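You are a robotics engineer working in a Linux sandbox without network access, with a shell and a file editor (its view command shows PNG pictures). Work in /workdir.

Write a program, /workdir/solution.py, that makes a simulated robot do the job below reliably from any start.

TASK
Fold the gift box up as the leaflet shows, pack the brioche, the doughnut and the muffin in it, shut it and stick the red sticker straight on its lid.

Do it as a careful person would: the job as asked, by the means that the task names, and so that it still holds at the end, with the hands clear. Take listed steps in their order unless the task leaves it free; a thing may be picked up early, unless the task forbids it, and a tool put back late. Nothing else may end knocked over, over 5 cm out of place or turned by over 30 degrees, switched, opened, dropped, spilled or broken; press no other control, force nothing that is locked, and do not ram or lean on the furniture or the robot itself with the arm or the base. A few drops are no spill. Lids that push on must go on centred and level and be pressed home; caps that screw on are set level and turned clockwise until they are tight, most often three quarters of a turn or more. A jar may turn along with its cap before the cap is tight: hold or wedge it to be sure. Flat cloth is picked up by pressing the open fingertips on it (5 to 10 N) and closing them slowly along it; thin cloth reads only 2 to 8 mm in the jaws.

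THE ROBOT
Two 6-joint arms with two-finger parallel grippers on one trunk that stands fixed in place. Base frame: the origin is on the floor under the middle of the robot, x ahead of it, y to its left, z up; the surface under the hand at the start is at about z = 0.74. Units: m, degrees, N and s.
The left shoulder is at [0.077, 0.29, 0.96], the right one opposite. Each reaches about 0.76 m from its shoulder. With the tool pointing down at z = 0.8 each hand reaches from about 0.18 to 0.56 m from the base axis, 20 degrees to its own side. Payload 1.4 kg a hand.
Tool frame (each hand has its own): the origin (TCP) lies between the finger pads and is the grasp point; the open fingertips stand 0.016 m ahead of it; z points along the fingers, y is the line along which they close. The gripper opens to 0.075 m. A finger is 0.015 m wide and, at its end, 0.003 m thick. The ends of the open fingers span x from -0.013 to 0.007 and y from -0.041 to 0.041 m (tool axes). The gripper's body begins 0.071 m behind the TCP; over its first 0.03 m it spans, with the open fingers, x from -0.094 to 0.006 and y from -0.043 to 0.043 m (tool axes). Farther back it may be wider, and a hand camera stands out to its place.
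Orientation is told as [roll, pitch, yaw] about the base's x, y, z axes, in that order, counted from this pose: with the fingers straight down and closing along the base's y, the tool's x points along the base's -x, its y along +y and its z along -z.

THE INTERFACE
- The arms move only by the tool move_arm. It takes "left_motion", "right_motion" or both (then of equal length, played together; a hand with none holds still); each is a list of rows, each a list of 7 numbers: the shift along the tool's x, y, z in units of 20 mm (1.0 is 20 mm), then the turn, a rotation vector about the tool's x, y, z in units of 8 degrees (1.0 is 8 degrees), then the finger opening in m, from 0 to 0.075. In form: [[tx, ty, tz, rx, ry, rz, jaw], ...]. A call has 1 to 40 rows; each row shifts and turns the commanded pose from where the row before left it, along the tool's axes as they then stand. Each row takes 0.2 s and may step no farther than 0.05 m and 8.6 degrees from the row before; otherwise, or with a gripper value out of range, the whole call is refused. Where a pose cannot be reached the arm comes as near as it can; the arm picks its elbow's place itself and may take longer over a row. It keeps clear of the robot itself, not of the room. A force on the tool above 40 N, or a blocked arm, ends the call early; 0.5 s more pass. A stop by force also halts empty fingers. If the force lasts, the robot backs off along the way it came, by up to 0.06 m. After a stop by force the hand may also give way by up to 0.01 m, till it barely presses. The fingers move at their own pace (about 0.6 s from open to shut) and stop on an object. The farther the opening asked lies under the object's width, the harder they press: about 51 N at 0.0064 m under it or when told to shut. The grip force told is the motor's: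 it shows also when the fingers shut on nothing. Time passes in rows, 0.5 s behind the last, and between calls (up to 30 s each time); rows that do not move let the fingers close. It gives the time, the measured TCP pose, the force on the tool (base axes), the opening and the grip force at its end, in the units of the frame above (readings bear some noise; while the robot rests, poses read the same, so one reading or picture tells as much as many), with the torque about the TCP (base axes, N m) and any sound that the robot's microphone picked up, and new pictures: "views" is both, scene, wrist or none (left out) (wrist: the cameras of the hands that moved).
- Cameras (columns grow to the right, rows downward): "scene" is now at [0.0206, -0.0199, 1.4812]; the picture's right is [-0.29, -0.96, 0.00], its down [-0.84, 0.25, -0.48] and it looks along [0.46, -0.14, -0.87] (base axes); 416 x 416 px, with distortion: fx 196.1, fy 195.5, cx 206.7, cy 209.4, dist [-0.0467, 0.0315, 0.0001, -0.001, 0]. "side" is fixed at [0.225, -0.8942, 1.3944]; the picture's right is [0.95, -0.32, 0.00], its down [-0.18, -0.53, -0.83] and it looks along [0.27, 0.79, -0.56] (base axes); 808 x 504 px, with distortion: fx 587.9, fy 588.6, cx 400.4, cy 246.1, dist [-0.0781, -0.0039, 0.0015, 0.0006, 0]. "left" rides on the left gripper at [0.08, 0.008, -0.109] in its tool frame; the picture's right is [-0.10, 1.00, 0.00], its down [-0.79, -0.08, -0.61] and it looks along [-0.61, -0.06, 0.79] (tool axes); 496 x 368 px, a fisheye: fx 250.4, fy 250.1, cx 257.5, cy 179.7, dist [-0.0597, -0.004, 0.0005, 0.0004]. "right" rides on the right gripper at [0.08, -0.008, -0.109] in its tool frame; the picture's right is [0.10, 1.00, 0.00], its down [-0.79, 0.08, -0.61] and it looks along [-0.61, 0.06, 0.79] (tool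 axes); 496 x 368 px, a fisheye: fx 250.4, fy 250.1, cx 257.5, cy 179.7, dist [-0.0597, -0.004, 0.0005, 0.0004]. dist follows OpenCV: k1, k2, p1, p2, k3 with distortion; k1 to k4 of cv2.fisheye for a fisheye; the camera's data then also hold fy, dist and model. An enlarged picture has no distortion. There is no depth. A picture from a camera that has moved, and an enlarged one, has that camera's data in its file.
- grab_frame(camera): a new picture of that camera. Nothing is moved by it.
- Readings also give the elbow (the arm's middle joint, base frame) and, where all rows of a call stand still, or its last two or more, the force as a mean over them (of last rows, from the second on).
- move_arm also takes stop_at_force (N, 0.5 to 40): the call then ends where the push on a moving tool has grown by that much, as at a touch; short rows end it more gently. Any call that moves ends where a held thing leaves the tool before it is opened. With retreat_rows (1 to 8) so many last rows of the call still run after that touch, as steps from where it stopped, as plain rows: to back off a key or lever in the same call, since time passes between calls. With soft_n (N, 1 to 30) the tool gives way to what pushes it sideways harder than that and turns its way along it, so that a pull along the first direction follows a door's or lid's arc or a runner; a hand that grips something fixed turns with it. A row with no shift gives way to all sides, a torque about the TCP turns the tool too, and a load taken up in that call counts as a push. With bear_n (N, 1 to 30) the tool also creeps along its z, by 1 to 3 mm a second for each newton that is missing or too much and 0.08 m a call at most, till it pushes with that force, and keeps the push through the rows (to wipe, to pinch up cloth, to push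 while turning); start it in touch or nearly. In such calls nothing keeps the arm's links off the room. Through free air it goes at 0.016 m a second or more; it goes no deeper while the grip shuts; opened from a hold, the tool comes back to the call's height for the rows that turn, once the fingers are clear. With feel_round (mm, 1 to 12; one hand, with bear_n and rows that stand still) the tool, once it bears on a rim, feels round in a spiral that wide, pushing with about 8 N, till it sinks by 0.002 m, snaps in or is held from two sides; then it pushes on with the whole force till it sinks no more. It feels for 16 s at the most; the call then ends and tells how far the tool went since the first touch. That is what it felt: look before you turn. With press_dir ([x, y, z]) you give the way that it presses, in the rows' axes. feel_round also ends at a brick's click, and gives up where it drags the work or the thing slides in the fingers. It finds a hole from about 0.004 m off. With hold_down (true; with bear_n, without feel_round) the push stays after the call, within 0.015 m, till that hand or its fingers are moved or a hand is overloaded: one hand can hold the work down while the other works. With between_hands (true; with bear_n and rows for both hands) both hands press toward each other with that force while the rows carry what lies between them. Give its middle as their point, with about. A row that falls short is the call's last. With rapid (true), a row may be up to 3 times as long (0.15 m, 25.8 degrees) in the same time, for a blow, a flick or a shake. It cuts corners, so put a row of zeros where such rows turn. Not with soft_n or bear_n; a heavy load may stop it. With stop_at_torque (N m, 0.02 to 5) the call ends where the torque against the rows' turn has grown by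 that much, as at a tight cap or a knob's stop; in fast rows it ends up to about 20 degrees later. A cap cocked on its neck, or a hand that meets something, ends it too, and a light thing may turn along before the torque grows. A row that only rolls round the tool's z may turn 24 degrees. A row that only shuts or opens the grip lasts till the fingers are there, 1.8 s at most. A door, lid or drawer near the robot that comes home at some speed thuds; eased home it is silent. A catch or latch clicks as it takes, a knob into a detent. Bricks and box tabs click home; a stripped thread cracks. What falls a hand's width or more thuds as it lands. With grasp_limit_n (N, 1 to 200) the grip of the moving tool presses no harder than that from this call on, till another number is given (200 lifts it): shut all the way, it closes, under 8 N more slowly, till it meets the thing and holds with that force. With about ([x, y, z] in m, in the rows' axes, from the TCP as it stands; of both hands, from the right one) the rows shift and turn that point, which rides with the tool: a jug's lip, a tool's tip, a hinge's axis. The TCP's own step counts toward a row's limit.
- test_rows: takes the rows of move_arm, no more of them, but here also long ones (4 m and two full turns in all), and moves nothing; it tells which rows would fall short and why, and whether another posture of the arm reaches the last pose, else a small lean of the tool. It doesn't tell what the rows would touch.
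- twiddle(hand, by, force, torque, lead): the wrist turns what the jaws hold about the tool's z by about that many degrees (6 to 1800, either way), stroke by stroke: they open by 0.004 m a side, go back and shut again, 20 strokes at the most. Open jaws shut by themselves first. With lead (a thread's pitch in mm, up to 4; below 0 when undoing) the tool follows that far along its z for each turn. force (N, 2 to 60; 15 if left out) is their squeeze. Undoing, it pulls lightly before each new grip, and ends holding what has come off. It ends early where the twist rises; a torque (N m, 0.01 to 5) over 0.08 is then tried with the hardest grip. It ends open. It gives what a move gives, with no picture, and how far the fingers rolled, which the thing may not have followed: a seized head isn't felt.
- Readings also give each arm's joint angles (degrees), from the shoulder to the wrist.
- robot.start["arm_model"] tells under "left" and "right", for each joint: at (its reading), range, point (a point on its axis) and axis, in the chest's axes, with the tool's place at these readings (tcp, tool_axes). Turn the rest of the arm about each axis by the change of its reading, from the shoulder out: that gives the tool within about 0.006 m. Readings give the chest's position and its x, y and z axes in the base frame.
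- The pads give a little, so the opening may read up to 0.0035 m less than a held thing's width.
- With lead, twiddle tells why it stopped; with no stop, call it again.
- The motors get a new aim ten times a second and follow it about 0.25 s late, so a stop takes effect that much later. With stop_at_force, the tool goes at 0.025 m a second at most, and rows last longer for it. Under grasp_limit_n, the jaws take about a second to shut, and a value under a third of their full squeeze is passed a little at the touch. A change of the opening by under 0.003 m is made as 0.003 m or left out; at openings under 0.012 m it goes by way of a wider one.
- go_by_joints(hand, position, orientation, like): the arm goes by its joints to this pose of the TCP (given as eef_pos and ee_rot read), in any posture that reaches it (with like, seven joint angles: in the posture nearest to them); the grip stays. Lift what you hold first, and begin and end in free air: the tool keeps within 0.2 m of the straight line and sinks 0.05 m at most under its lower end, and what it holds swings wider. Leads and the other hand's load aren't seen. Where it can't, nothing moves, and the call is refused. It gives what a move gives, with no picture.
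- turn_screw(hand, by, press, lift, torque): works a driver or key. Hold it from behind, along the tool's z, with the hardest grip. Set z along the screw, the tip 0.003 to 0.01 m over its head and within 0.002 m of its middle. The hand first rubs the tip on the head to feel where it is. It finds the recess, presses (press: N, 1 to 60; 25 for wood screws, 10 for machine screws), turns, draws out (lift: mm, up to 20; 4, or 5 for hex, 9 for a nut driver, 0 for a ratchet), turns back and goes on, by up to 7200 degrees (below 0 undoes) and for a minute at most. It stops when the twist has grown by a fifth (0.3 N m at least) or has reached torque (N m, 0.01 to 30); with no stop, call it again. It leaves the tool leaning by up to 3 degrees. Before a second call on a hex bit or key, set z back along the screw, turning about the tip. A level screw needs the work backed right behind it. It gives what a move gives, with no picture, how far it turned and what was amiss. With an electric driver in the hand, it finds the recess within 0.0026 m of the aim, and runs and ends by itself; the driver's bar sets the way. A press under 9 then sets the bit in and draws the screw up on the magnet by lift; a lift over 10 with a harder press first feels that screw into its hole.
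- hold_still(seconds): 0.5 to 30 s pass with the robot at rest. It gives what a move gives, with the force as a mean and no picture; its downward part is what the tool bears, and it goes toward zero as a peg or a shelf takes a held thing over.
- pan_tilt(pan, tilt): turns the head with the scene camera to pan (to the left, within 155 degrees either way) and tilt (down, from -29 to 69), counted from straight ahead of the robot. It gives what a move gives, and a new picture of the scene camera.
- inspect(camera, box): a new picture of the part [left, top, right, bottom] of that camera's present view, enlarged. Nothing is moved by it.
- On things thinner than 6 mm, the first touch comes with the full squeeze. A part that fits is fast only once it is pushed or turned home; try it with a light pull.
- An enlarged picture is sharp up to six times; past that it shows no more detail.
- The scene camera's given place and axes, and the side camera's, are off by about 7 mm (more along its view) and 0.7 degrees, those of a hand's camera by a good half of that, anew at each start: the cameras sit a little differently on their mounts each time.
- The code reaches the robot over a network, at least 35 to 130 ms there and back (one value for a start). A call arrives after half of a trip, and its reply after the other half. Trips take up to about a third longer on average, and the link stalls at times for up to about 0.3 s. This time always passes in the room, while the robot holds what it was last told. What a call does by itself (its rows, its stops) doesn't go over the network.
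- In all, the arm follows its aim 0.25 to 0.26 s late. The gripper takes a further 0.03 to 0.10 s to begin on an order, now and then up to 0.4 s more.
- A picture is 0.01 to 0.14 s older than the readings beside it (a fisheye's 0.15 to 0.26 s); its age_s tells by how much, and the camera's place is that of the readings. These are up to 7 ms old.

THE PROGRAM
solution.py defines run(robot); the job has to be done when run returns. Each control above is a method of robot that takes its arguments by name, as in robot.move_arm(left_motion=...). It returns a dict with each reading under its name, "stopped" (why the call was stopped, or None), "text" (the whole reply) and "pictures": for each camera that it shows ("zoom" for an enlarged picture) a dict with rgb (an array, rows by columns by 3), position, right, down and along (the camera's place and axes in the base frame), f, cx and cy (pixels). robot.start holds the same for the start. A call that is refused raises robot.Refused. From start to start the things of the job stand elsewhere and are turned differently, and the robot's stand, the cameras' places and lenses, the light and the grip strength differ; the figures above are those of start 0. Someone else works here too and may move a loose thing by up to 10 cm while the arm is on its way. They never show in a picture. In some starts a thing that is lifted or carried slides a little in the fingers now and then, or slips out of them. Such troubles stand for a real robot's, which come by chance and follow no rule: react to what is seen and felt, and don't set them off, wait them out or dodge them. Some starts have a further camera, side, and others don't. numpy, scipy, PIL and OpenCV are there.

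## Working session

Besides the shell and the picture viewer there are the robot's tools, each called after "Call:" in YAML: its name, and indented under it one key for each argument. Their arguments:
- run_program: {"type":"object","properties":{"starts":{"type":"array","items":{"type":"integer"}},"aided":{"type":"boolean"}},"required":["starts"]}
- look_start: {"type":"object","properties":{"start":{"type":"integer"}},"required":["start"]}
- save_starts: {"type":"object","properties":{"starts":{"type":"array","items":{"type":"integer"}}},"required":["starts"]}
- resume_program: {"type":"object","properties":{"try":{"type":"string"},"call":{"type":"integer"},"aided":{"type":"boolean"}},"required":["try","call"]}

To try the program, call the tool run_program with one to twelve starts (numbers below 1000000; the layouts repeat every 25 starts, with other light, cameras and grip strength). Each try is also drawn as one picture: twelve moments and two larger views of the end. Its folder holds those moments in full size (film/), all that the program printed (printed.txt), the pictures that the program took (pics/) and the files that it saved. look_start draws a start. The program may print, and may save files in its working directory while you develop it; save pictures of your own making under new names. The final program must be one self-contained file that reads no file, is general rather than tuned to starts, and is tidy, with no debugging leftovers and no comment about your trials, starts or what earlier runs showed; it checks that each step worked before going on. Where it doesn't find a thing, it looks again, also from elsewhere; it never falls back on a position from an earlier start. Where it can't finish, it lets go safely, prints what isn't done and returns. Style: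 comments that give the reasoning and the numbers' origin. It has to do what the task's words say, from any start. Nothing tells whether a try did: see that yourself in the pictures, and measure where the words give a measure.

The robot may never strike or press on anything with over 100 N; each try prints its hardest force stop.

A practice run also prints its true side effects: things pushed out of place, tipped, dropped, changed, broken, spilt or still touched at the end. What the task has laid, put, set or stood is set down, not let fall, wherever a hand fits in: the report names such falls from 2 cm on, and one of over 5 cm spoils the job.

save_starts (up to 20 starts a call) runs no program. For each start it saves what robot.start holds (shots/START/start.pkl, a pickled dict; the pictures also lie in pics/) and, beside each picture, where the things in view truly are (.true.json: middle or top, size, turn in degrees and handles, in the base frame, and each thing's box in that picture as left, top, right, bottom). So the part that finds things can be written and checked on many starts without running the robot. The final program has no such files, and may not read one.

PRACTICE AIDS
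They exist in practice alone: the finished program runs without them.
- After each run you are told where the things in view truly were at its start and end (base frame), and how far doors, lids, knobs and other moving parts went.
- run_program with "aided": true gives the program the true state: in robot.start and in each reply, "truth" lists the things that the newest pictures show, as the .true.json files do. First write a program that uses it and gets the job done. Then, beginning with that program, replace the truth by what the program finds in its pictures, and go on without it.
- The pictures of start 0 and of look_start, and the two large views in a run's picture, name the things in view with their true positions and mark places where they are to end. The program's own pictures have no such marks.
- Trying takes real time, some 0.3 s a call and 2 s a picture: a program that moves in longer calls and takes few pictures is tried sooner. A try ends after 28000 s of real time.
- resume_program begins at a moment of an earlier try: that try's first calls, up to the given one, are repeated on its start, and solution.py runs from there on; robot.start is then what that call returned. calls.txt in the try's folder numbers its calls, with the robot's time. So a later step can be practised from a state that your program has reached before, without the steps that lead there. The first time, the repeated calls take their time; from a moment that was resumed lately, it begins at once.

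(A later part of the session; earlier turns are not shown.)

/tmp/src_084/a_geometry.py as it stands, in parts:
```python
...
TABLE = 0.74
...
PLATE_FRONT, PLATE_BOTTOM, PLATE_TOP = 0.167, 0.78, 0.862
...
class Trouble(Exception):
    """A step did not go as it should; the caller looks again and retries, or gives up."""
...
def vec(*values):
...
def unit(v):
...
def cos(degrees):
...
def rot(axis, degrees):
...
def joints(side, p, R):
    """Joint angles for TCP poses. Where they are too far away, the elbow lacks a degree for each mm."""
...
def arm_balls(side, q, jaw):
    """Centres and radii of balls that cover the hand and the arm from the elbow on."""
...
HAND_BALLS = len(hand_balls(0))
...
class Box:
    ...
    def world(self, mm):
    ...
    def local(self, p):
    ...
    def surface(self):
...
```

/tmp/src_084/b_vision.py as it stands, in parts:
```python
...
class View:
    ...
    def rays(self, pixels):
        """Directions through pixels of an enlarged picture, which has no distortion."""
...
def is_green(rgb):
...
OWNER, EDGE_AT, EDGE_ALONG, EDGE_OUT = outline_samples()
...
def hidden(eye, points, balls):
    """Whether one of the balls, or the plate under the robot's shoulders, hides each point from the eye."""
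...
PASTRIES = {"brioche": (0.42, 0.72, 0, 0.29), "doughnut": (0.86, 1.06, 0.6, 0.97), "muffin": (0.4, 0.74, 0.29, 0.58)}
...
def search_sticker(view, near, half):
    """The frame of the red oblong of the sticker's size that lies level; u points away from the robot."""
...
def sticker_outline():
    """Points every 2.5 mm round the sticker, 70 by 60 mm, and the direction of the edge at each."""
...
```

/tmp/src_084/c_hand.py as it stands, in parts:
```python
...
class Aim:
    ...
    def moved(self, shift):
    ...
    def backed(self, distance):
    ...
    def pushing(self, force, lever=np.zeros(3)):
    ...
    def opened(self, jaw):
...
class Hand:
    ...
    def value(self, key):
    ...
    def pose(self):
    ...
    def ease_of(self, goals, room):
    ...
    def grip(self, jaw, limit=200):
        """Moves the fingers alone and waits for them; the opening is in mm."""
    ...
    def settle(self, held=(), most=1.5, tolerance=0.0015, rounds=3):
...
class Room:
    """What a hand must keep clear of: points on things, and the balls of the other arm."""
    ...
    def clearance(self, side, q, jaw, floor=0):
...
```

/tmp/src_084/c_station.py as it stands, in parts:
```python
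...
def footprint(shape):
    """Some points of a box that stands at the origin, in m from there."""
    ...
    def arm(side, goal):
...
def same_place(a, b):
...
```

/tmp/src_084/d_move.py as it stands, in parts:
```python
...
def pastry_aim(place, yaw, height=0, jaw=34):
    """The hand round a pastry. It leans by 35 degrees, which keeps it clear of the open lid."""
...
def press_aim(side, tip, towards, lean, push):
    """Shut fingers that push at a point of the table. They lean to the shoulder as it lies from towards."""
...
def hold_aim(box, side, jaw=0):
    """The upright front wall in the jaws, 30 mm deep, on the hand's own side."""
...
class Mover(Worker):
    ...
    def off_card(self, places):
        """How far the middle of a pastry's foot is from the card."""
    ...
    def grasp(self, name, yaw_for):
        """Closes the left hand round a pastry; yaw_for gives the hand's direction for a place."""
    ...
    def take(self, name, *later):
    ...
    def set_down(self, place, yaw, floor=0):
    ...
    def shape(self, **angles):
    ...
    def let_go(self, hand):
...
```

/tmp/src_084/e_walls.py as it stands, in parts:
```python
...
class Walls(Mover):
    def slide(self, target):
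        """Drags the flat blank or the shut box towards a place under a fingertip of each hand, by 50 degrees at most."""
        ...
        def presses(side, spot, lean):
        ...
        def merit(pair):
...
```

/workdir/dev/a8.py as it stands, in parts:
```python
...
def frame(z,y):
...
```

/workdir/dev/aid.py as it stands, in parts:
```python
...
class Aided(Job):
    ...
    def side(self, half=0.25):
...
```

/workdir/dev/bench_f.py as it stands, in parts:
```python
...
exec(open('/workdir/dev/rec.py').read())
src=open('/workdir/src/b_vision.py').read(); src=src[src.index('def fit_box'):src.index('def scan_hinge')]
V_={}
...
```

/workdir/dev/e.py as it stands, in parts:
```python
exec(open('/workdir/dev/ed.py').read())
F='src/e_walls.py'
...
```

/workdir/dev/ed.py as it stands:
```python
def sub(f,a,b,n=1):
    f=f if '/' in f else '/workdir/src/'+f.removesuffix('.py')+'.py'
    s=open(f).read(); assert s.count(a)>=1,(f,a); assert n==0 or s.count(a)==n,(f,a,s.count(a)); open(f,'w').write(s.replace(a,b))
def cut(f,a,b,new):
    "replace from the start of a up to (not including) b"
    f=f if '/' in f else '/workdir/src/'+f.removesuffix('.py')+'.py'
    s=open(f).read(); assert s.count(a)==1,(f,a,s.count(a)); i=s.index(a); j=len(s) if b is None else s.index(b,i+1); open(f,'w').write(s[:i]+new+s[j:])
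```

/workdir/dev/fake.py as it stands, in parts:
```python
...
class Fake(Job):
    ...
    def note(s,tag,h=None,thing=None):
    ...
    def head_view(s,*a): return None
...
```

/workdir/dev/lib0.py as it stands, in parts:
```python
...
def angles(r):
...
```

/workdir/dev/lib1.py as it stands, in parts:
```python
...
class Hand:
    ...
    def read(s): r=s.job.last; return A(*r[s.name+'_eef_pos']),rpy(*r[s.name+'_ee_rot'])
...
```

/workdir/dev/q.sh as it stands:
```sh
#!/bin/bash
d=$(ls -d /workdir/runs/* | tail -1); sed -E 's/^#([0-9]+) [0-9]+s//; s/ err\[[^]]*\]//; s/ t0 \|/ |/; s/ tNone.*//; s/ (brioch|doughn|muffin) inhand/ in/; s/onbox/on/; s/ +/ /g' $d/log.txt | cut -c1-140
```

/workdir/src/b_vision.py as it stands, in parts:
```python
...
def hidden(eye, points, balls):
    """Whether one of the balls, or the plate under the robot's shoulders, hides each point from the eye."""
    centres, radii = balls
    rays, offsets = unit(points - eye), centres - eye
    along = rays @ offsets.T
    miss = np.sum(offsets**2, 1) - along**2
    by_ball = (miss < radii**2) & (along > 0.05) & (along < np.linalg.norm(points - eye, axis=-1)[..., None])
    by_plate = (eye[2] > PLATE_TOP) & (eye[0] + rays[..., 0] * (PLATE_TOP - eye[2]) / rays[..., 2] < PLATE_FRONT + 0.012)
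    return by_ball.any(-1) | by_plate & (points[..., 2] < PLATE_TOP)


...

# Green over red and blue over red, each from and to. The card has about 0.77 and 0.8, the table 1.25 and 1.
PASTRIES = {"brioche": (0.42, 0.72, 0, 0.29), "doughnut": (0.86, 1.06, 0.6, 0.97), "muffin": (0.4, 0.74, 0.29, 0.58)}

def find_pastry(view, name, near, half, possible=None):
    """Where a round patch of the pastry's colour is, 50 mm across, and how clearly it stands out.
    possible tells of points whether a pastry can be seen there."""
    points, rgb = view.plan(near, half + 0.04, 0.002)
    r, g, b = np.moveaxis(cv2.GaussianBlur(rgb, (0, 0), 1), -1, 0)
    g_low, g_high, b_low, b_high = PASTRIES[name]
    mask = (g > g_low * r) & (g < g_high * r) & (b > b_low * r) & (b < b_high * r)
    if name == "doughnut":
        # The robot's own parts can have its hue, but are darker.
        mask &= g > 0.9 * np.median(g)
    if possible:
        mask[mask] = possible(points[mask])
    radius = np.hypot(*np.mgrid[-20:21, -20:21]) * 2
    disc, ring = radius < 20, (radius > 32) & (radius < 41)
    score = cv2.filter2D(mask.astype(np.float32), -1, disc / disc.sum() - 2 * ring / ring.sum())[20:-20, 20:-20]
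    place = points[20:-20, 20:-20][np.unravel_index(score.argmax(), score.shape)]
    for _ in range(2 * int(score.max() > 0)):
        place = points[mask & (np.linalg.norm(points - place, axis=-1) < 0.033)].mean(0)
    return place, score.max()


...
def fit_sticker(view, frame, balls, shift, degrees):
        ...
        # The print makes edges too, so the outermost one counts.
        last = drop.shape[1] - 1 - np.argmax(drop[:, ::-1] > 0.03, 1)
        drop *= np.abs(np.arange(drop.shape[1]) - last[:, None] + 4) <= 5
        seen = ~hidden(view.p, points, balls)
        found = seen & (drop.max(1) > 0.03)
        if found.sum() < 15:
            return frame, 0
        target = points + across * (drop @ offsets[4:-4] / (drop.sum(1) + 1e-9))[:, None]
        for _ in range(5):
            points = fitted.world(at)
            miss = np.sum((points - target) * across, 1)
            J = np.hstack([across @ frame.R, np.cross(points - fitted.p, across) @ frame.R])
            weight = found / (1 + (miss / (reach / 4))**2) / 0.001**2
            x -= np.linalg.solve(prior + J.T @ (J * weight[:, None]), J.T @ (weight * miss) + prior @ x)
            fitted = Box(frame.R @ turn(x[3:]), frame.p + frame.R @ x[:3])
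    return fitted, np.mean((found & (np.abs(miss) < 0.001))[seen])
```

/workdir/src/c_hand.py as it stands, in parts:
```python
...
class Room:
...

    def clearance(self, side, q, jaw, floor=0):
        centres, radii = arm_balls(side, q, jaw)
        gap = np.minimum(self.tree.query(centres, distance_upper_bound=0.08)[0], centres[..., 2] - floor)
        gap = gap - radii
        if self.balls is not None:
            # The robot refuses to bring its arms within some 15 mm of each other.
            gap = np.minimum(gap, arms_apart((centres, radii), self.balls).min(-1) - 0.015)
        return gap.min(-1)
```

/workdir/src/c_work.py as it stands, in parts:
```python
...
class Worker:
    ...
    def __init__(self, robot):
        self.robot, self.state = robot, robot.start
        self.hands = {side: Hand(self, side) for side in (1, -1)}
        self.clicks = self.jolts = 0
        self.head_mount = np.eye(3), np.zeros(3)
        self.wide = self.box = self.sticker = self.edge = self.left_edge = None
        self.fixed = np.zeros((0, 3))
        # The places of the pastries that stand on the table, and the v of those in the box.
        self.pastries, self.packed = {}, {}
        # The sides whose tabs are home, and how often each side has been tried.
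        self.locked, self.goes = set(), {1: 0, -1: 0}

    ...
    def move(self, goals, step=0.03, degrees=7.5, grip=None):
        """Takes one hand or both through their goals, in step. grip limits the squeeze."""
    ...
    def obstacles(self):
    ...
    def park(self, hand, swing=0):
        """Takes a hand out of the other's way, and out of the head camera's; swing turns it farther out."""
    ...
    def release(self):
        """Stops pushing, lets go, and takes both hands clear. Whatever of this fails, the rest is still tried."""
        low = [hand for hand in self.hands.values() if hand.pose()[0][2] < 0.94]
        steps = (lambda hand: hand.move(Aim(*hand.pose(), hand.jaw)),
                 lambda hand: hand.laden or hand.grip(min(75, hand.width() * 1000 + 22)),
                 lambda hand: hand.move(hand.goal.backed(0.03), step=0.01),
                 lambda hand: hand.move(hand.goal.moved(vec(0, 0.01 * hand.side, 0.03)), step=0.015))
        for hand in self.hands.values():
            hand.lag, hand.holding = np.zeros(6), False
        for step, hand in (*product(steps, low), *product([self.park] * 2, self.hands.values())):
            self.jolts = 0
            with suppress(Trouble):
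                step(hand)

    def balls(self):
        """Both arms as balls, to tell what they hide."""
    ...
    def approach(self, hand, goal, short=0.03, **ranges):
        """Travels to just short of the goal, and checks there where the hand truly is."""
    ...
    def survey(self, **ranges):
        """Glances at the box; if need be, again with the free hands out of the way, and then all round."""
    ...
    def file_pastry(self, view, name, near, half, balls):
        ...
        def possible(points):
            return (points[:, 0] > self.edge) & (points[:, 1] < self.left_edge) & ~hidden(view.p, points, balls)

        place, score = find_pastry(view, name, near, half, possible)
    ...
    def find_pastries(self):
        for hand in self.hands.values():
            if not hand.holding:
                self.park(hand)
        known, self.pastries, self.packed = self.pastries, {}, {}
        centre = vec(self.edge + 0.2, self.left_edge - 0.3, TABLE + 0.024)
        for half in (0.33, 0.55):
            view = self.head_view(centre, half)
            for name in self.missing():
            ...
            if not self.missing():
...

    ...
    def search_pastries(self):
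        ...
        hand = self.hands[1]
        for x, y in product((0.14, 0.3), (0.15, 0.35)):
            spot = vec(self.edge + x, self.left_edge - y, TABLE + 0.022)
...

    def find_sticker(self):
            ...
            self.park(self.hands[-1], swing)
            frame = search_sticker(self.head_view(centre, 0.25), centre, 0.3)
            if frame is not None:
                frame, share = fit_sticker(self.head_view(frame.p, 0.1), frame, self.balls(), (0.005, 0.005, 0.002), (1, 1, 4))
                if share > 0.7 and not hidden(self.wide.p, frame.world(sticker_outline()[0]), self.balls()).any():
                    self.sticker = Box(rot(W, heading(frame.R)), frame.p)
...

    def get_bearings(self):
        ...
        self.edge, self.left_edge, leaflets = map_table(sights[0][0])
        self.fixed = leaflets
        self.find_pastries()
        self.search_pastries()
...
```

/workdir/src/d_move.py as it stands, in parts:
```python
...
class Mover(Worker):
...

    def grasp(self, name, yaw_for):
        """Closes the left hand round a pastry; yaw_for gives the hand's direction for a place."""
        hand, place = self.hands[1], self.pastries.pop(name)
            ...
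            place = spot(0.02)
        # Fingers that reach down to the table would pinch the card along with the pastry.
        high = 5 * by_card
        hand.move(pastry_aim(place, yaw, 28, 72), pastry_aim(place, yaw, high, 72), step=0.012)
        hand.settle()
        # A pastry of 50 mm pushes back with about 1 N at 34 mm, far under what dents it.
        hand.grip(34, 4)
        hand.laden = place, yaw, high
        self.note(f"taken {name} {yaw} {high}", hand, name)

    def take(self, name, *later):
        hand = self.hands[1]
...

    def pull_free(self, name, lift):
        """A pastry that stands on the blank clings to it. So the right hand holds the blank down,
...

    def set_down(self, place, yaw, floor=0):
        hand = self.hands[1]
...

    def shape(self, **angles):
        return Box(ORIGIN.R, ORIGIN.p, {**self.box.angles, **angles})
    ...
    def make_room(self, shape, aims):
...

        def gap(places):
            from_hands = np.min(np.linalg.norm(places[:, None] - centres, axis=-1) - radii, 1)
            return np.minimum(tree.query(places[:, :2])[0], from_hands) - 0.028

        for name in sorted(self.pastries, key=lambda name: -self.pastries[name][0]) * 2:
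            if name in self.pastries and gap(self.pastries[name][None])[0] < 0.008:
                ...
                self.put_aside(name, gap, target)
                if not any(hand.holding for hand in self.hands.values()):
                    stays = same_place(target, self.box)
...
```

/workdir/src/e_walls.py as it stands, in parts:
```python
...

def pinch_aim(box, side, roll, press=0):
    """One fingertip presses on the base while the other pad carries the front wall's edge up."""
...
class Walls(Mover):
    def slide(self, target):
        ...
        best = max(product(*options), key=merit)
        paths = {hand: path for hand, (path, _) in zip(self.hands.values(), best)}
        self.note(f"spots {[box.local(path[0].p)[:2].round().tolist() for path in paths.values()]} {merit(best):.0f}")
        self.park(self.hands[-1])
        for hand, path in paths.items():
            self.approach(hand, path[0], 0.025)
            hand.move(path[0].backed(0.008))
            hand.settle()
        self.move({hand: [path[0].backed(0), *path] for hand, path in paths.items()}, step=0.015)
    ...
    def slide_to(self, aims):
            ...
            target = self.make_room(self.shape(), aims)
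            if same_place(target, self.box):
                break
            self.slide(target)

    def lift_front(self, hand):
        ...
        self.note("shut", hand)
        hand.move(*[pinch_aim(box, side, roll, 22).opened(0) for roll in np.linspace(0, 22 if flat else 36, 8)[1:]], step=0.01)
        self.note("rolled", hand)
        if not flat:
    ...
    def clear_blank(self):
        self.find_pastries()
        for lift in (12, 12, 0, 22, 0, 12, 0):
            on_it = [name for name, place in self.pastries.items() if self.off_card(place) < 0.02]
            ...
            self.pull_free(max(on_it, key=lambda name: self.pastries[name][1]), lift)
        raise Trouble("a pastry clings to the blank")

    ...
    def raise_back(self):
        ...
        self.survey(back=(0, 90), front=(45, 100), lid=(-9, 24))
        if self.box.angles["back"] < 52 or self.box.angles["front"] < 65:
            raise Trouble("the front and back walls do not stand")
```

```bash
cd /workdir; dev/q.sh
```

```text
[-24.4 -2.1 13.4 -17.3 6.1 15.5 -19.9 1.1 7.3]
[-19.7 199.5 3.3]
#53 !! ['stopped in row 5 (left hand): the held thing left the tool; the commanded pose is now the measured one']
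 z10 g2.7 w=12.4 F[1 1 -2] box[1 1 1] 0 | in[4 -3 -5] on[18 226 22]
 [25 0 -4 -13 16 -4 -23 -3 -2 18 -11 -5] 0.785
 z20 g2.3 innerL=3 w=12.4 F[0 0 -4] box[6 3 1] 1 | in[4 -3 -6] on[13 228 27]
 [26 1 -2 -18 13 -5 -24 1 5 17 -11 7] 0.791
 z30 g2.3 innerL=3 w=12.2 F[2 0 -4] box[8 4 2] 2 | in[5 -2 -14] on[14 227 28]
 [25 1 -3 -11 16 -5 -24 1 3 18 -12 -4] 0.791
 z40 g0.1 w=15.2 F[-1 0 1] box[8 3 1] 2 | in[0 1 -41] on[18 225 19]
 [25 3 -5 -14 17 -3 -22 -4 -1 17 -12 2] 0.78
 z50 g0.1 w=15.2 F[0 0 0] box[8 3 1] 2 | in[0 1 -53] on[18 225 18]
 [25 3 -5 -14 17 -3 -22 -5 0 18 -12 3] 0.779
 END g0.0 w=60.5 F[1 -1 -1] box[8 3 1] 2 | in[1 -2 -61] on[18 223 18]
 [25 2 -5 -14 17 0 -22 -5 -1 17 -13 0] 0.779
 put w=33.4 F[0 -1 0] box[9 3 1] 3 | in[0 -2 -9] on[21 222 18]
 taken muffin -15 0 w=32.7 F[-1 0 0] box[9 -1 1] 4 | in[-2 -5 -1] on[207 209 18]
 crush 7 0.0108 g0.1 w=65.1 F[0 0 0] box[9 -1 1] 4 | in[-1 -4 -1] on[208 210 18]
 [22 2 1 -23 11 1 -22 -6 -5 23 -10 -4] 0.777
 crush 12 0.0076 g0.0 w=65.3 F[-1 -1 0] box[9 -1 1] 4 | in[-1 -4 -1] on[208 210 18]
 [26 -4 -5 -23 11 1 -24 -1 1 23 -10 -4] 0.777
 crush 40 0.0037 g0.0 w=64.9 F[0 -1 -1] box[9 -1 1] 4 | in[0 -4 -1] on[209 210 18]
 [25 -5 -5 -23 12 1 -25 0 2 22 -8 -5] 0.777
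== END #103 171s real 245s 
```

```bash
cd /workdir; grep -n -B2 -A34 "^def arm_balls" src/a_geometry.py | sed -n 1,60p; grep -n "^PLATE\|^HAND_BALLS\|^TABLE" src/a_geometry.py; sed -n 75,86p src/g_lid.py; grep -n "put_aside\|make_room\|self.far\|held_front\|hold_aim" src/*.py | cut -c1-140
```

```text
153-
154-
155:def arm_balls(side, q, jaw):
156-    """Centres and radii of balls that cover the hand and the arm from the elbow on."""
157-    p, R, (elbow, knuckle, wrist, back) = forward(side, q)
158-    hand = hand_balls(jaw)
159-    centres = p[..., None, :] + np.einsum("...ij,nj->...ni", R, hand[:, :3])
160-    # The fifth joint's motor stands 95 mm out from the wrist.
161-    links = [wrist - 0.032 * back, wrist - 0.066 * back, knuckle + (wrist - knuckle) / 2]
162-    links += [knuckle + (elbow - knuckle) * k for k in np.linspace(0, 1, 6)]
163-    return np.concatenate([centres, np.stack(links, -2)], -2), np.r_[hand[:, 3], 0.036, 0.036, [0.04] * 7]
164-
165-
166-# The robot keeps its arms apart as if the forearms were this much thicker, from the wrist to the elbow.
167-PADDING = np.r_[[0] * 34, 0.005, 0.025, [0.04] * 4]
168-HAND_BALLS = len(hand_balls(0))
169-
170-
171-def arms_apart(balls, others):
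172-    """The gaps between each ball of one arm and each of the other."""
173-    (centres, radii), (other_centres, other_radii) = balls, others
174-    distances = np.linalg.norm(centres[..., :, None, :] - other_centres[..., None, :, :], axis=-1)
175-    return distances - (radii + PADDING)[:, None] - (other_radii + PADDING)
176-
177-
178-def off_plate(side, q, jaw):
179-    """The gap between the arm and the robot's plate, and the way from the plate across that gap."""
180-    centres, radii = arm_balls(side, q, jaw)
181-    way = centres - np.clip(centres, (-1, -0.435, PLATE_BOTTOM), (PLATE_FRONT, 0.435, PLATE_TOP))
182-    # The robot refuses to come nearer than 5 mm.
183-    gap = np.linalg.norm(way, axis=-1) - radii - 0.005
184-    return gap.min(-1), np.take_along_axis(way, gap.argmin(-1)[..., None, None], -2)[..., 0, :]
185-
186-
187-# ---------------------------------------------------------------- the blank
188-
189-def blank_panels():
12:TABLE = 0.74
14:PLATE_FRONT, PLATE_BOTTOM, PLATE_TOP = 0.167, 0.78, 0.862
168:HAND_BALLS = len(hand_balls(0))
                self.find_pastries()
                self.survey()
        if len(self.packed) < len(PASTRIES):
            raise Trouble("not in the box: " + ", ".join(PASTRIES.keys() - self.packed.keys()))

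    def holder(self):
        """The hand that holds the box, else the one that reaches it best."""
        holding = [hand for hand in self.hands.values() if hand.holding]
        return holding[0] if holding else self.handiest(lambda side: [hold_aim(self.box, side, 40).backed(0.045), hold_aim(self.box, side)])

    def bend_wing(self, hand, ahead):
        """Folds a wing flat on the lid. Returns the opening at which the jaws stopped."""
src/d_move.py:23:def held_front(box):
src/d_move.py:28:def hold_aim(box, side, jaw=0):
src/d_move.py:30:    front = held_front(box)
src/d_move.py:149:    def put_aside(self, name, gap, work):
src/d_move.py:181:    def make_room(self, shape, aims):
src/d_move.py:203:                self.put_aside(name, gap, target)
src/d_move.py:226:        self.approach(hand, hold_aim(self.box, hand.side, 40), 0.045, front=(60, 100))
src/d_move.py:227:        hand.move(hold_aim(self.box, hand.side, 40))
src/d_move.py:230:        hand.holding, self.box.angles["front"] = True, held_front(self.box)
src/d_move.py:256:        target = self.make_room(shape, [*aims, (holder.side, hold_aim(shape, holder.side))])
src/e_walls.py:99:            target = self.make_room(self.shape(), aims)
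src/e_walls.py:239:        aims += [(holder, hold_aim(ORIGIN, holder)) for holder in self.hands]
src/f_sides.py:56:        box.angles.update({name: 40 if stuck else 86, "front": held_front(box)})
src/f_sides.py:147:        return [[(side, goal, hold_aim(upright, -side)) for goal in goals] for goals in (*ears, wall)]
src/f_sides.py:152:        if self.station(shape, [*together, (holder.side, hold_aim(shape, holder.side))])[1] < 9:
src/g_lid.py:66:        aims += [(side, goal) for side in self.hands for goal in (wing_aim(shape, side, 0, 20), hold_aim(shape, side))]
src/g_lid.py:67:        if self.pastries and not same_place(self.make_room(shape, aims), self.box):
src/g_lid.py:83:        return holding[0] if holding else self.handiest(lambda side: [hold_aim(self.box, side, 40).backed(0.045), hold_aim(s
src/g_lid.py:113:                aims = [(side, goal, hold_aim(shape, -side)) for goal in goals]
src/g_lid.py:114:                self.move_box(self.hands[-side], shape, aims + [(side, hold_aim(shape, side))])
```

```bash
cd /workdir; python3 - <<'E'
exec(open('dev/ed.py').read())
# --- vision
sub('b_vision','''    by_plate = (eye[2] > PLATE_TOP) & (eye[0] + rays[..., 0] * (PLATE_TOP - eye[2]) / rays[..., 2] < PLATE_FRONT + 0.012)
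    return by_ball.any(-1) | by_plate & (points[..., 2] < PLATE_TOP)''','''    x, y, _ = np.moveaxis(eye + rays * (PLATE_TOP - eye[2]) / rays[..., 2:], -1, 0)
    by_plate = (x < PLATE_FRONT + 0.012) & (np.abs(y) < PLATE_SIDE + 0.012)
    return by_ball.any(-1) | by_plate & (points[..., 2] < PLATE_TOP) & (eye[2] > PLATE_TOP)''')
sub('a_geometry','PLATE_FRONT, PLATE_BOTTOM, PLATE_TOP = 0.167, 0.78, 0.862','PLATE_FRONT, PLATE_SIDE, PLATE_BOTTOM, PLATE_TOP = 0.167, 0.435, 0.78, 0.862')
sub('a_geometry','(-1, -0.435, PLATE_BOTTOM), (PLATE_FRONT, 0.435, PLATE_TOP)','(-1, -PLATE_SIDE, PLATE_BOTTOM), (PLATE_FRONT, PLATE_SIDE, PLATE_TOP)')
cut('b_vision','''    r, g, b = np.moveaxis(cv2.GaussianBlur(rgb, (0, 0), 1), -1, 0)
    g_low''','''    if possible:''','''    r, g, b = np.moveaxis(cv2.GaussianBlur(rgb, (0, 0), 1), -1, 0)

    def tinted(g_low, g_high, b_low, b_high):
        return (g > g_low * r) & (g < g_high * r) & (b > b_low * r) & (b < b_high * r)

    mask, wood = tinted(*PASTRIES[name]), tinted(*WOOD)
    if wood.mean() > 0.1:
        # The light may shift the wood's tint into a pastry's range, so it is taken from this picture.
        mask &= np.abs(g - np.median(g[wood] / r[wood]) * r) > 0.05 * r
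    if name == "doughnut":
        # The robot's own parts can have its tint, but are darker than the table, even beside its shaded side.
        mask &= g > 0.75 * np.median(g[is_green(rgb) | wood])
''')
sub('b_vision','''# Green over red and blue over red, each from and to. The card has about 0.77 and 0.8, the table 1.25 and 1.
''','''# Green over red and blue over red, each from and to. The card has about 0.77 and 0.8, the green table 1.25 and 1.
WOOD = 0.74, 0.9, 0.45, 0.66
''')
# --- work
sub('c_work','''            return (points[:, 0] > self.edge) & (points[:, 1] < self.left_edge) & ~hidden(view.p, points, balls)
''','''            # The leaflet shows pastries, too, and the gap between the tables is as dark as the muffin.
            x, y, _ = points.T
            return (x > self.edge) & (x < self.far) & (np.abs(y - self.left_edge) > 0.015) & ~hidden(view.p, points, balls)
''')
sub('c_work','self.wide = self.box = self.sticker = self.edge = self.left_edge = None','''self.wide = self.box = self.sticker = None
        # The green table's near and left edges, and the x at which the leaflet stands on it.
        self.edge = self.left_edge = self.far = None''')
sub('c_work','''        centre = vec(self.edge + 0.2, self.left_edge - 0.3, TABLE + 0.024)
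        for half in (0.33, 0.55):''','''        centre = vec(0.45, 0.17, TABLE + 0.024)
        for half in (0.36, 0.55):''')
sub('c_work','product((0.14, 0.3), (0.15, 0.35))','product((0.14, 0.3), (-0.1, 0.15, 0.35))')
sub('c_work','''        self.fixed = leaflets
''','''        self.fixed, self.far = leaflets, leaflets[:, 0].min(initial=1)
''')
sub('c_work','''            frame = search_sticker(self.head_view(centre, 0.25), centre, 0.3)''','''            frame = search_sticker(self.head_view(centre, 0.3), centre, 0.3)''')
sub('c_work','''                if share > 0.7 and not hidden(self.wide.p, frame.world(sticker_outline()[0]), self.balls()).any():''','''                # Most of the outline is enough, as the hand's camera looks again before the sticker is taken.
                if share * np.mean(~hidden(self.wide.p, frame.world(sticker_outline()[0]), self.balls())) > 0.68:''')
# --- hand
sub('c_hand','''        gap = np.minimum(self.tree.query(centres, distance_upper_bound=0.08)[0], centres[..., 2] - floor)
        gap = gap - radii
''','''        floors = np.where(np.arange(len(radii)) < HAND_BALLS, floor, TABLE)
        gap = np.minimum(self.tree.query(centres, distance_upper_bound=0.08)[0], centres[..., 2] - floors) - radii
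''')
sub('c_hand','''    def clearance(self, side, q, jaw, floor=0):
''','''    def clearance(self, side, q, jaw, floor=0):
        """The least gap of an arm. The arm always has to stay above the table, the hand only above floor."""
''')
# --- move
sub('d_move','''        # A pastry of 50 mm pushes back with about 1 N at 34 mm, far under what dents it.
        hand.grip(34, 4)
''','''        # A pastry of 50 mm pushes back with about 1 N at 34 mm, far under what dents it.
        # Fingers that stop short of that are rubbing on the table.
        while hand.grip(34, 4) > 38 and high < 12:
            high += 4
            hand.move(pastry_aim(place, yaw, high))
''')
cut('d_move','''    def pull_free(self, name, lift):''','''    def set_down(''','''    def way_off(self, name):
        """The hand's direction, and the shortest clear way along its jaws, that take a pastry off the blank."""
        place = self.pastries.pop(name)
        room, ways = Room(self.obstacles()), []
        self.pastries[name] = place
        for yaw, sign in product(range(-90, 46, 15), (1, -1)):
            line = place + sign * np.arange(0, 0.11, 0.005)[:, None] * (rot(W, yaw) @ V)
            free = (self.off_card(line) > 0.04) & (line[:, 0] > self.edge + 0.03)
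            way = line[free.argmax()] - place
            goals = [pastry_aim(place, yaw, 0, 70), pastry_aim(place + way, yaw, 0, 70)]
            margin = min(self.hands[1].ease_of(goals, room).min(), 1000 * room.tree.query(place + 1.5 * way)[0] - 20, 8)
            ways.append((margin - free.argmax() - 99 * (not free.any()), yaw, way))
        return max(ways, key=itemgetter(0))[1:]

    def pin_blank(self, grasp, way):
        """The right hand holds the blank down, in line with the way that the left hand is to pull from its grasp."""
        hand = self.hands[-1]
        room = Room(self.obstacles(), arm_balls(1, joints(1, grasp.p, grasp.R), grasp.jaw))
        spots = self.box.surface()[::7]
        spots = spots[cKDTree(footprint(self.shape())[:len(OWNER) // 5]).query(self.box.local(spots) / 1000)[0] > 0.014]
        aside = np.abs(np.cross(spots - grasp.p, unit(way))[:, 2])
        # The more upright the hand is, the less its soft wrist has to bear.
        pins = [[press_aim(-1, spot, spot, lean, -13 * W - 3 * unit(way)) for spot in spots] for lean in (0.1, 0.35)]
        merits = [np.minimum(hand.ease_of(goals, room), 12) - 200 * aside - 3 * k for k, goals in enumerate(pins)]
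        pin = [*pins[0], *pins[1]][np.argmax(merits)]
        self.note(f"pin {self.box.local(pin.p)} {np.max(merits):.0f} {np.argmax(merits) // len(spots)}")
        self.approach(hand, pin.backed(0), 0.025)
        hand.move(pin.backed(0.006), pin.backed(0), pin, step=0.006)

    def pull_free(self, name):
        """A pastry that stands on the blank clings to it, and lifts it when it is lifted. So the blank
        is held down while the pastry is drawn off it, level and with no more force than that takes."""
        hand, other = self.hands[1], self.hands[-1]
        yaw, way = self.way_off(name)
        self.note(f"pull {name} yaw {yaw} way {way * 1000}")
        self.pin_blank(pastry_aim(self.pastries[name], yaw, 0, 72), way)
        # Higher fingers would ride over the soft pastry; these pass 2 mm over the card.
        self.grasp(name, lambda place: yaw, -3)
        place, _, high = hand.laden
        hand.grip(22, 4)
        force, gone = 2.5, 0
        while force < 10.5 and gone < np.linalg.norm(way) + 0.005:
            # Turning to and fro keeps the joints' friction from taking up the force.
            here = place + gone * unit(way)
            hand.move(*[pastry_aim(here, yaw + twist, high, 22).pushing(force * unit(way)) for twist in (12, -12, 12, -12, 0)], step=0.006)
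            before, gone = gone, (hand.pose()[0] - place) @ unit(way)
            force += 1.25 * (gone - before < 0.006)
            self.note(f"c{force} {gone * 1000:.0f} g{hand.value('grasp_force')}", hand, name)
        # A pastry that has come free goes along as the hand draws it farther with no push.
        place = place + (gone + 0.015) * unit(way)
        hand.move(pastry_aim(place, yaw, high + 4, 22), step=0.006)
        hand.grip(34, 4)
        hand.laden = place, yaw, high + 2
        self.note("pulled", hand, name)
        hand.move(pastry_aim(place, yaw, 45), step=0.012)
        other.move(other.goal.backed(0), other.goal.backed(0.04), step=0.015)
        self.shelve(name, self.parking(), yaw)
        self.survey()

''')
sub('d_move','''    def grasp(self, name, yaw_for):
        """Closes the left hand round a pastry; yaw_for gives the hand's direction for a place."""''','''    def grasp(self, name, yaw_for, high=0):
        """Closes the left hand round a pastry, so many mm above its middle; yaw_for gives the hand's direction for a place."""''')
sub('d_move','''        # Fingers that reach down to the table would pinch the card along with the pastry.
        high = 5 * by_card
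''','')
cut('d_move','''    def put_aside(self, name, gap, work):''','''    def shape(self''','''    def parking(self):
        """A free spot for a pastry on the wooden table, which adjoins the green one on the left at the same height."""
        spots = [vec(max(self.edge, 0.25) + x, max(self.left_edge + 0.075, 0.42), TABLE + 0.024) for x in (0.24, 0.155, 0.07, 0.325)]
        return max(spots, key=lambda spot: min([0.07] + [np.linalg.norm(spot - place) for place in self.pastries.values()]))

    def shelve(self, name, spot, yaw):
        """Carries the pastry that has been lifted to a spot, and checks where all of them are."""
        self.hands[1].move(pastry_aim(spot, yaw, 45))
        self.set_down(spot, yaw)
        self.pastries[name] = spot
        self.find_pastries()

    def put_aside(self, name):
        spot = self.parking()
        self.shelve(name, spot, self.take(name, spot))

''')
cut('d_move','''        for name in sorted(self.pastries, key=lambda name: -self.pastries[name][0]) * 2:''','''                if not any(hand.holding''','''        for name in sorted(self.pastries, key=lambda name: -self.pastries[name][0]):
            if name in self.pastries and self.pastries[name][1] < self.left_edge and gap(self.pastries[name]) < 0.008:
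                self.let_go(self.hands[1])
                self.put_aside(name)
''')
sub('d_move','''        def gap(places):
            from_hands = np.min(np.linalg.norm(places[:, None] - centres, axis=-1) - radii, 1)
            return np.minimum(tree.query(places[:, :2])[0], from_hands) - 0.028
''','''        def gap(place):
            return min(tree.query(place[:2])[0], np.min(np.linalg.norm(place - centres, axis=1) - radii)) - 0.028
''')
sub('d_move','''        self.approach(hand, hold_aim(self.box, hand.side, 40), 0.045, front=(60, 100))
        hand.move(hold_aim(self.box, hand.side, 40))
        hand.settle()
''','''        goal = hold_aim(self.box, hand.side, 40)
        self.approach(hand, goal, 0.045, front=(48, 100))
        # Over a wall that leans out, the jaws come down farther out, so that no finger lands on it.
        out = np.clip(0.056 * cos(self.box.angles["front"]) - 0.01, 0, 0.02)
        if out > 0.002:
            start = goal.moved(-out * self.box.R[:, 0])
            hand.move(start.backed(0.04), start)
        hand.move(goal)
        hand.settle()
''')
# --- walls
cut('e_walls','''        for lift in (12, 12, 0, 22, 0, 12, 0):''','''        raise Trouble("a pastry clings''','''        for _ in range(5):
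            on_it = [name for name, place in self.pastries.items() if self.off_card(place) < 0.022]
            if not on_it:
                return
            self.pull_free(max(on_it, key=lambda name: self.pastries[name][0]))
''')
sub('e_walls','''        hand.move(*[pinch_aim(box, side, roll, 22).opened(0) for roll in np.linspace(0, 22 if flat else 36, 8)[1:]], step=0.01)
''','''        # If a stop on force cuts the roll short, the wall has still been lifted part of the way.
        with suppress(Trouble):
            hand.move(*[pinch_aim(box, side, roll, 21).opened(0) for roll in np.linspace(0, 22 if flat else 36, 8)[1:]], step=0.01)
''')
sub('e_walls','''        paths = {hand: path for hand, (path, _) in zip(self.hands.values(), best)}
''','''        paths = {hand: path for hand, (path, _) in zip(self.hands.values(), best)}
        if merit(best) < -3:
            # Only one hand reaches. It drags the box by its middle, so that the other may join in next time.
            middle = (0 if height > 10 else 30, 0)
            ways = [(hand, *presses(side, middle, lean)) for side, hand in self.hands.items() for lean in leans]
            paths = dict([max(ways, key=itemgetter(2))[:2]])
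''')
sub('e_walls','''        self.park(self.hands[-1])
        for hand, path in paths.items():''','''        for hand in self.hands.values():
            if hand is not next(iter(paths)):
                self.park(hand)
        for hand, path in paths.items():''')
sub('e_walls','''            if same_place(target, self.box):
                break
            self.slide(target)''','''            # A slide ends some 5 mm off its target, so a shorter one gains nothing.
            if np.abs(target.world(CORNERS) - self.box.world(CORNERS)).max() < 0.008:
                break
            self.slide(target)''')
sub('e_walls','''def pinch_aim(''','''CORNERS = [(u, v, 0) for u in (-52, 52) for v in (-115, 115)]


def pinch_aim(''')
sub('e_walls','self.box.angles["front"] < 65:','self.box.angles["front"] < 68:')
E
grep -n "def world" -A4 src/a_geometry.py; grep -n "def local" -A3 src/a_geometry.py; cat dev/fakeall.sh; sed -n 1,200p dev/fake.py | cut -c1-220 | head -70
```

```text
258:    def world(self, mm):
259-        return self.p + np.asarray(mm) @ self.R.T / 1000
260-
261-    def local(self, p):
262-        return (p - self.p) @ self.R * 1000
261:    def local(self, p):
262-        return (p - self.p) @ self.R * 1000
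263-
264-    def on(self, panel, u, v, lift=0, **angles):
#!/bin/bash
cd /workdir; export OMP_NUM_THREADS=1 OPENBLAS_NUM_THREADS=1
python3 dev/fake.py ${1:-0 1 2 3 4 5 6 7 8 9 10 11 12} > dev/f1.txt 2>&1 &
python3 dev/fake.py ${2:-13 14 15 16 17 18 19 20 21 22 23 24} > dev/f2.txt 2>&1; wait
cat dev/f1.txt dev/f2.txt | tr '\n' ' ' | sed 's/####/\n/g; s/Done\.//g; s/pastry moves/pm/g; s/  */ /g; s/bad {}//g' | tr -d "'" | cut -c1-330
"""kinematic dry run: python3 dev/fake.py layout..."""
exec(open('/workdir/dev/ck.py').read()); exec(open('/workdir/dev/lay25.py').read())
import time,traceback
class FakeRobot:
    class Refused(Exception): pass
    def __init__(s):
        s.pose={1:(vec(.31,.12,.955),np.diag([-1.,1,-1])),-1:(vec(.29,-.16,1.02),np.diag([-1.,1,-1]))}; s.jaw={1:.075,-1:.075}; s.clock=0; s.start=s.reply(); s.worst={}
    def reply(s):
        r={'text':'','stopped':None,'clock':s.clock}
        for k,n in ((1,'left'),(-1,'right')):
            p,R=s.pose[k]; r[n+'_eef_pos']=list(p); r[n+'_ee_rot']=list(Rotation.from_matrix(R@np.diag([-1,1,-1])).as_euler('xyz',degrees=True))
            r[n+'_joint angles']=list(np.insert(joints(k,p,R),2,0)); r[n+'_gripper_width']=max(s.jaw[k],.0015); r[n+'_contact_force']=[0,0,0]
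        return r
    def hold_still(s,seconds): s.clock+=seconds; return s.reply()
    def move_arm(s,left_motion=None,right_motion=None,**k):
        rows={k:m for k,m in ((1,left_motion),(-1,right_motion)) if m}
        for i in range(len(next(iter(rows.values())))):
            for k,m in rows.items():
                p,R=s.pose[k]; r=np.array(m[i]); assert np.linalg.norm(r[:3])*.02<=.05 and np.linalg.norm(r[3:6])*8<=8.6 and 0<=r[6]<=.075,r
                s.pose[k]=(p+R@r[:3]*.02,R@turn(np.radians(r[3:6]*8))); s.jaw[k]=r[6]
            s.clock+=.2
            for k in rows: s.job.watch(k)
        s.clock+=.6; return s.reply()
class Fake(Job):
    def __init__(s,n):
        s.T=layout(n); r=FakeRobot(); r.job=s; super().__init__(r); s.world={k:vec(*s.T[k]['centre'][:2],TABLE+.024) for k in PASTRIES}; s.bad={}; s.t0=time.time()
    def watch(s,k):
        h=s.hands[k]
        if s.box is None or h.goal.wrench.any(): return
        q=joints(k,*s.robot.pose[k]); c,r=arm_balls(-k,joints(-k,*s.robot.pose[-k]),s.robot.jaw[-k]); jaw=s.robot.jaw[k]
        for name,g in (('things',Room(s.obstacles()).clearance(k,q,jaw)),('arm',Room(np.zeros((1,3)),(c,r)).clearance(k,q,jaw)+.005),('plate',off_plate(k,q,jaw)[0])):
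            if g<0:
                f=[f.name for f in traceback.extract_stack() if f.name not in('move','send','call','move_arm','watch','<module>','work','approach','settle')]; key=(name,h.name[0],*f[-2:]); s.bad[key]=min(s.bad.get(key,0)
    def note(s,tag,h=None,thing=None):
        if tag.startswith(('station','taken','hold ','spots','carried')) and s.verbose: print('   ',tag)
        if tag.startswith('station'): s.costs.append((s.done,tag.split('cost')[1].split()[0]))
        if tag.startswith('taken'): s.carried=thing; s.moves+=1
        if tag=='put': s.world[s.carried]=vec(*h.pose()[0][:2],TABLE+.024)
        if tag=='rolled': s.box.angles['front']+=22
        if tag=='squeezed': s.clicks+=2
        if tag=='dabbed': s.dabbed=1
        if tag=='slid': s.slides+=1
    def note_step(s,done,what,attempt):
        s.done=done
        if s.verbose: print(f'== {what} {attempt} {s.robot.clock:.0f}s cpu {time.time()-s.t0:.0f}')
        if attempt: raise KeyboardInterrupt
    def note_trouble(s): print('   at',' < '.join(f.name for f in traceback.extract_tb(sys.exc_info()[2])[:0:-1]))
    def note_map(s,*a): pass
    def note_pastry(s,*a): pass
    def look(s,hand,**k): pass
    def calibrate(s,hand): hand.calibrated=True
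    def glance(s,*a,**k): s.box=Box(s.box.R,s.box.p,s.box.angles); return True
    def head_view(s,*a): return None
    def find_lid(s,**k): pass
    def hand_view(s,*a): return None
    def spot_sticker(s,hand,frame,*a): return frame
    def find_blank(s): b=s.T['gift box']; s.box=Box(rot(W,b['yaw']+90),vec(*b['centre'][:2],TABLE))
    def find_sticker(s): t=s.T['red sticker']; s.sticker=Box(rot(W,t['yaw']+90),vec(*t['centre']))
    def call(s,name,**k):
        if name=='pan_tilt': return {'pictures':{'scene':None}}
        return super().call(name,**k)
View=lambda p:None
def map_table(view):
    e=J.T['brioche']['centre'][0]-.095; l=J.T['brioche']['centre'][1]+.105
    foot=np.array([(e+.46,y,TABLE) for y in np.arange(-.2,.17,.015)])
    return e,l,(foot[:,None]+np.arange(0,.26,.02)[:,None]*vec(.5,0,1)).reshape(-1,3)
def map_clutter(*a): return np.vstack([np.mgrid[J.edge+.13:.8:.02,0:1,0:.17:.02].reshape(3,-1).T+vec(0,J.left_edge-.983,TABLE),np.mgrid[J.edge+.03:.8:.02,0:1,0:.17:.02].reshape(3,-1).T+vec(0,J.left_edge-1.06,TABLE)])
def find_pastry(view,name,near,half,*a): return J.world[name].copy(),1
def fit_sticker(view,frame,*a): return frame,J.dabbed
for n in sys.argv[1:]:
```

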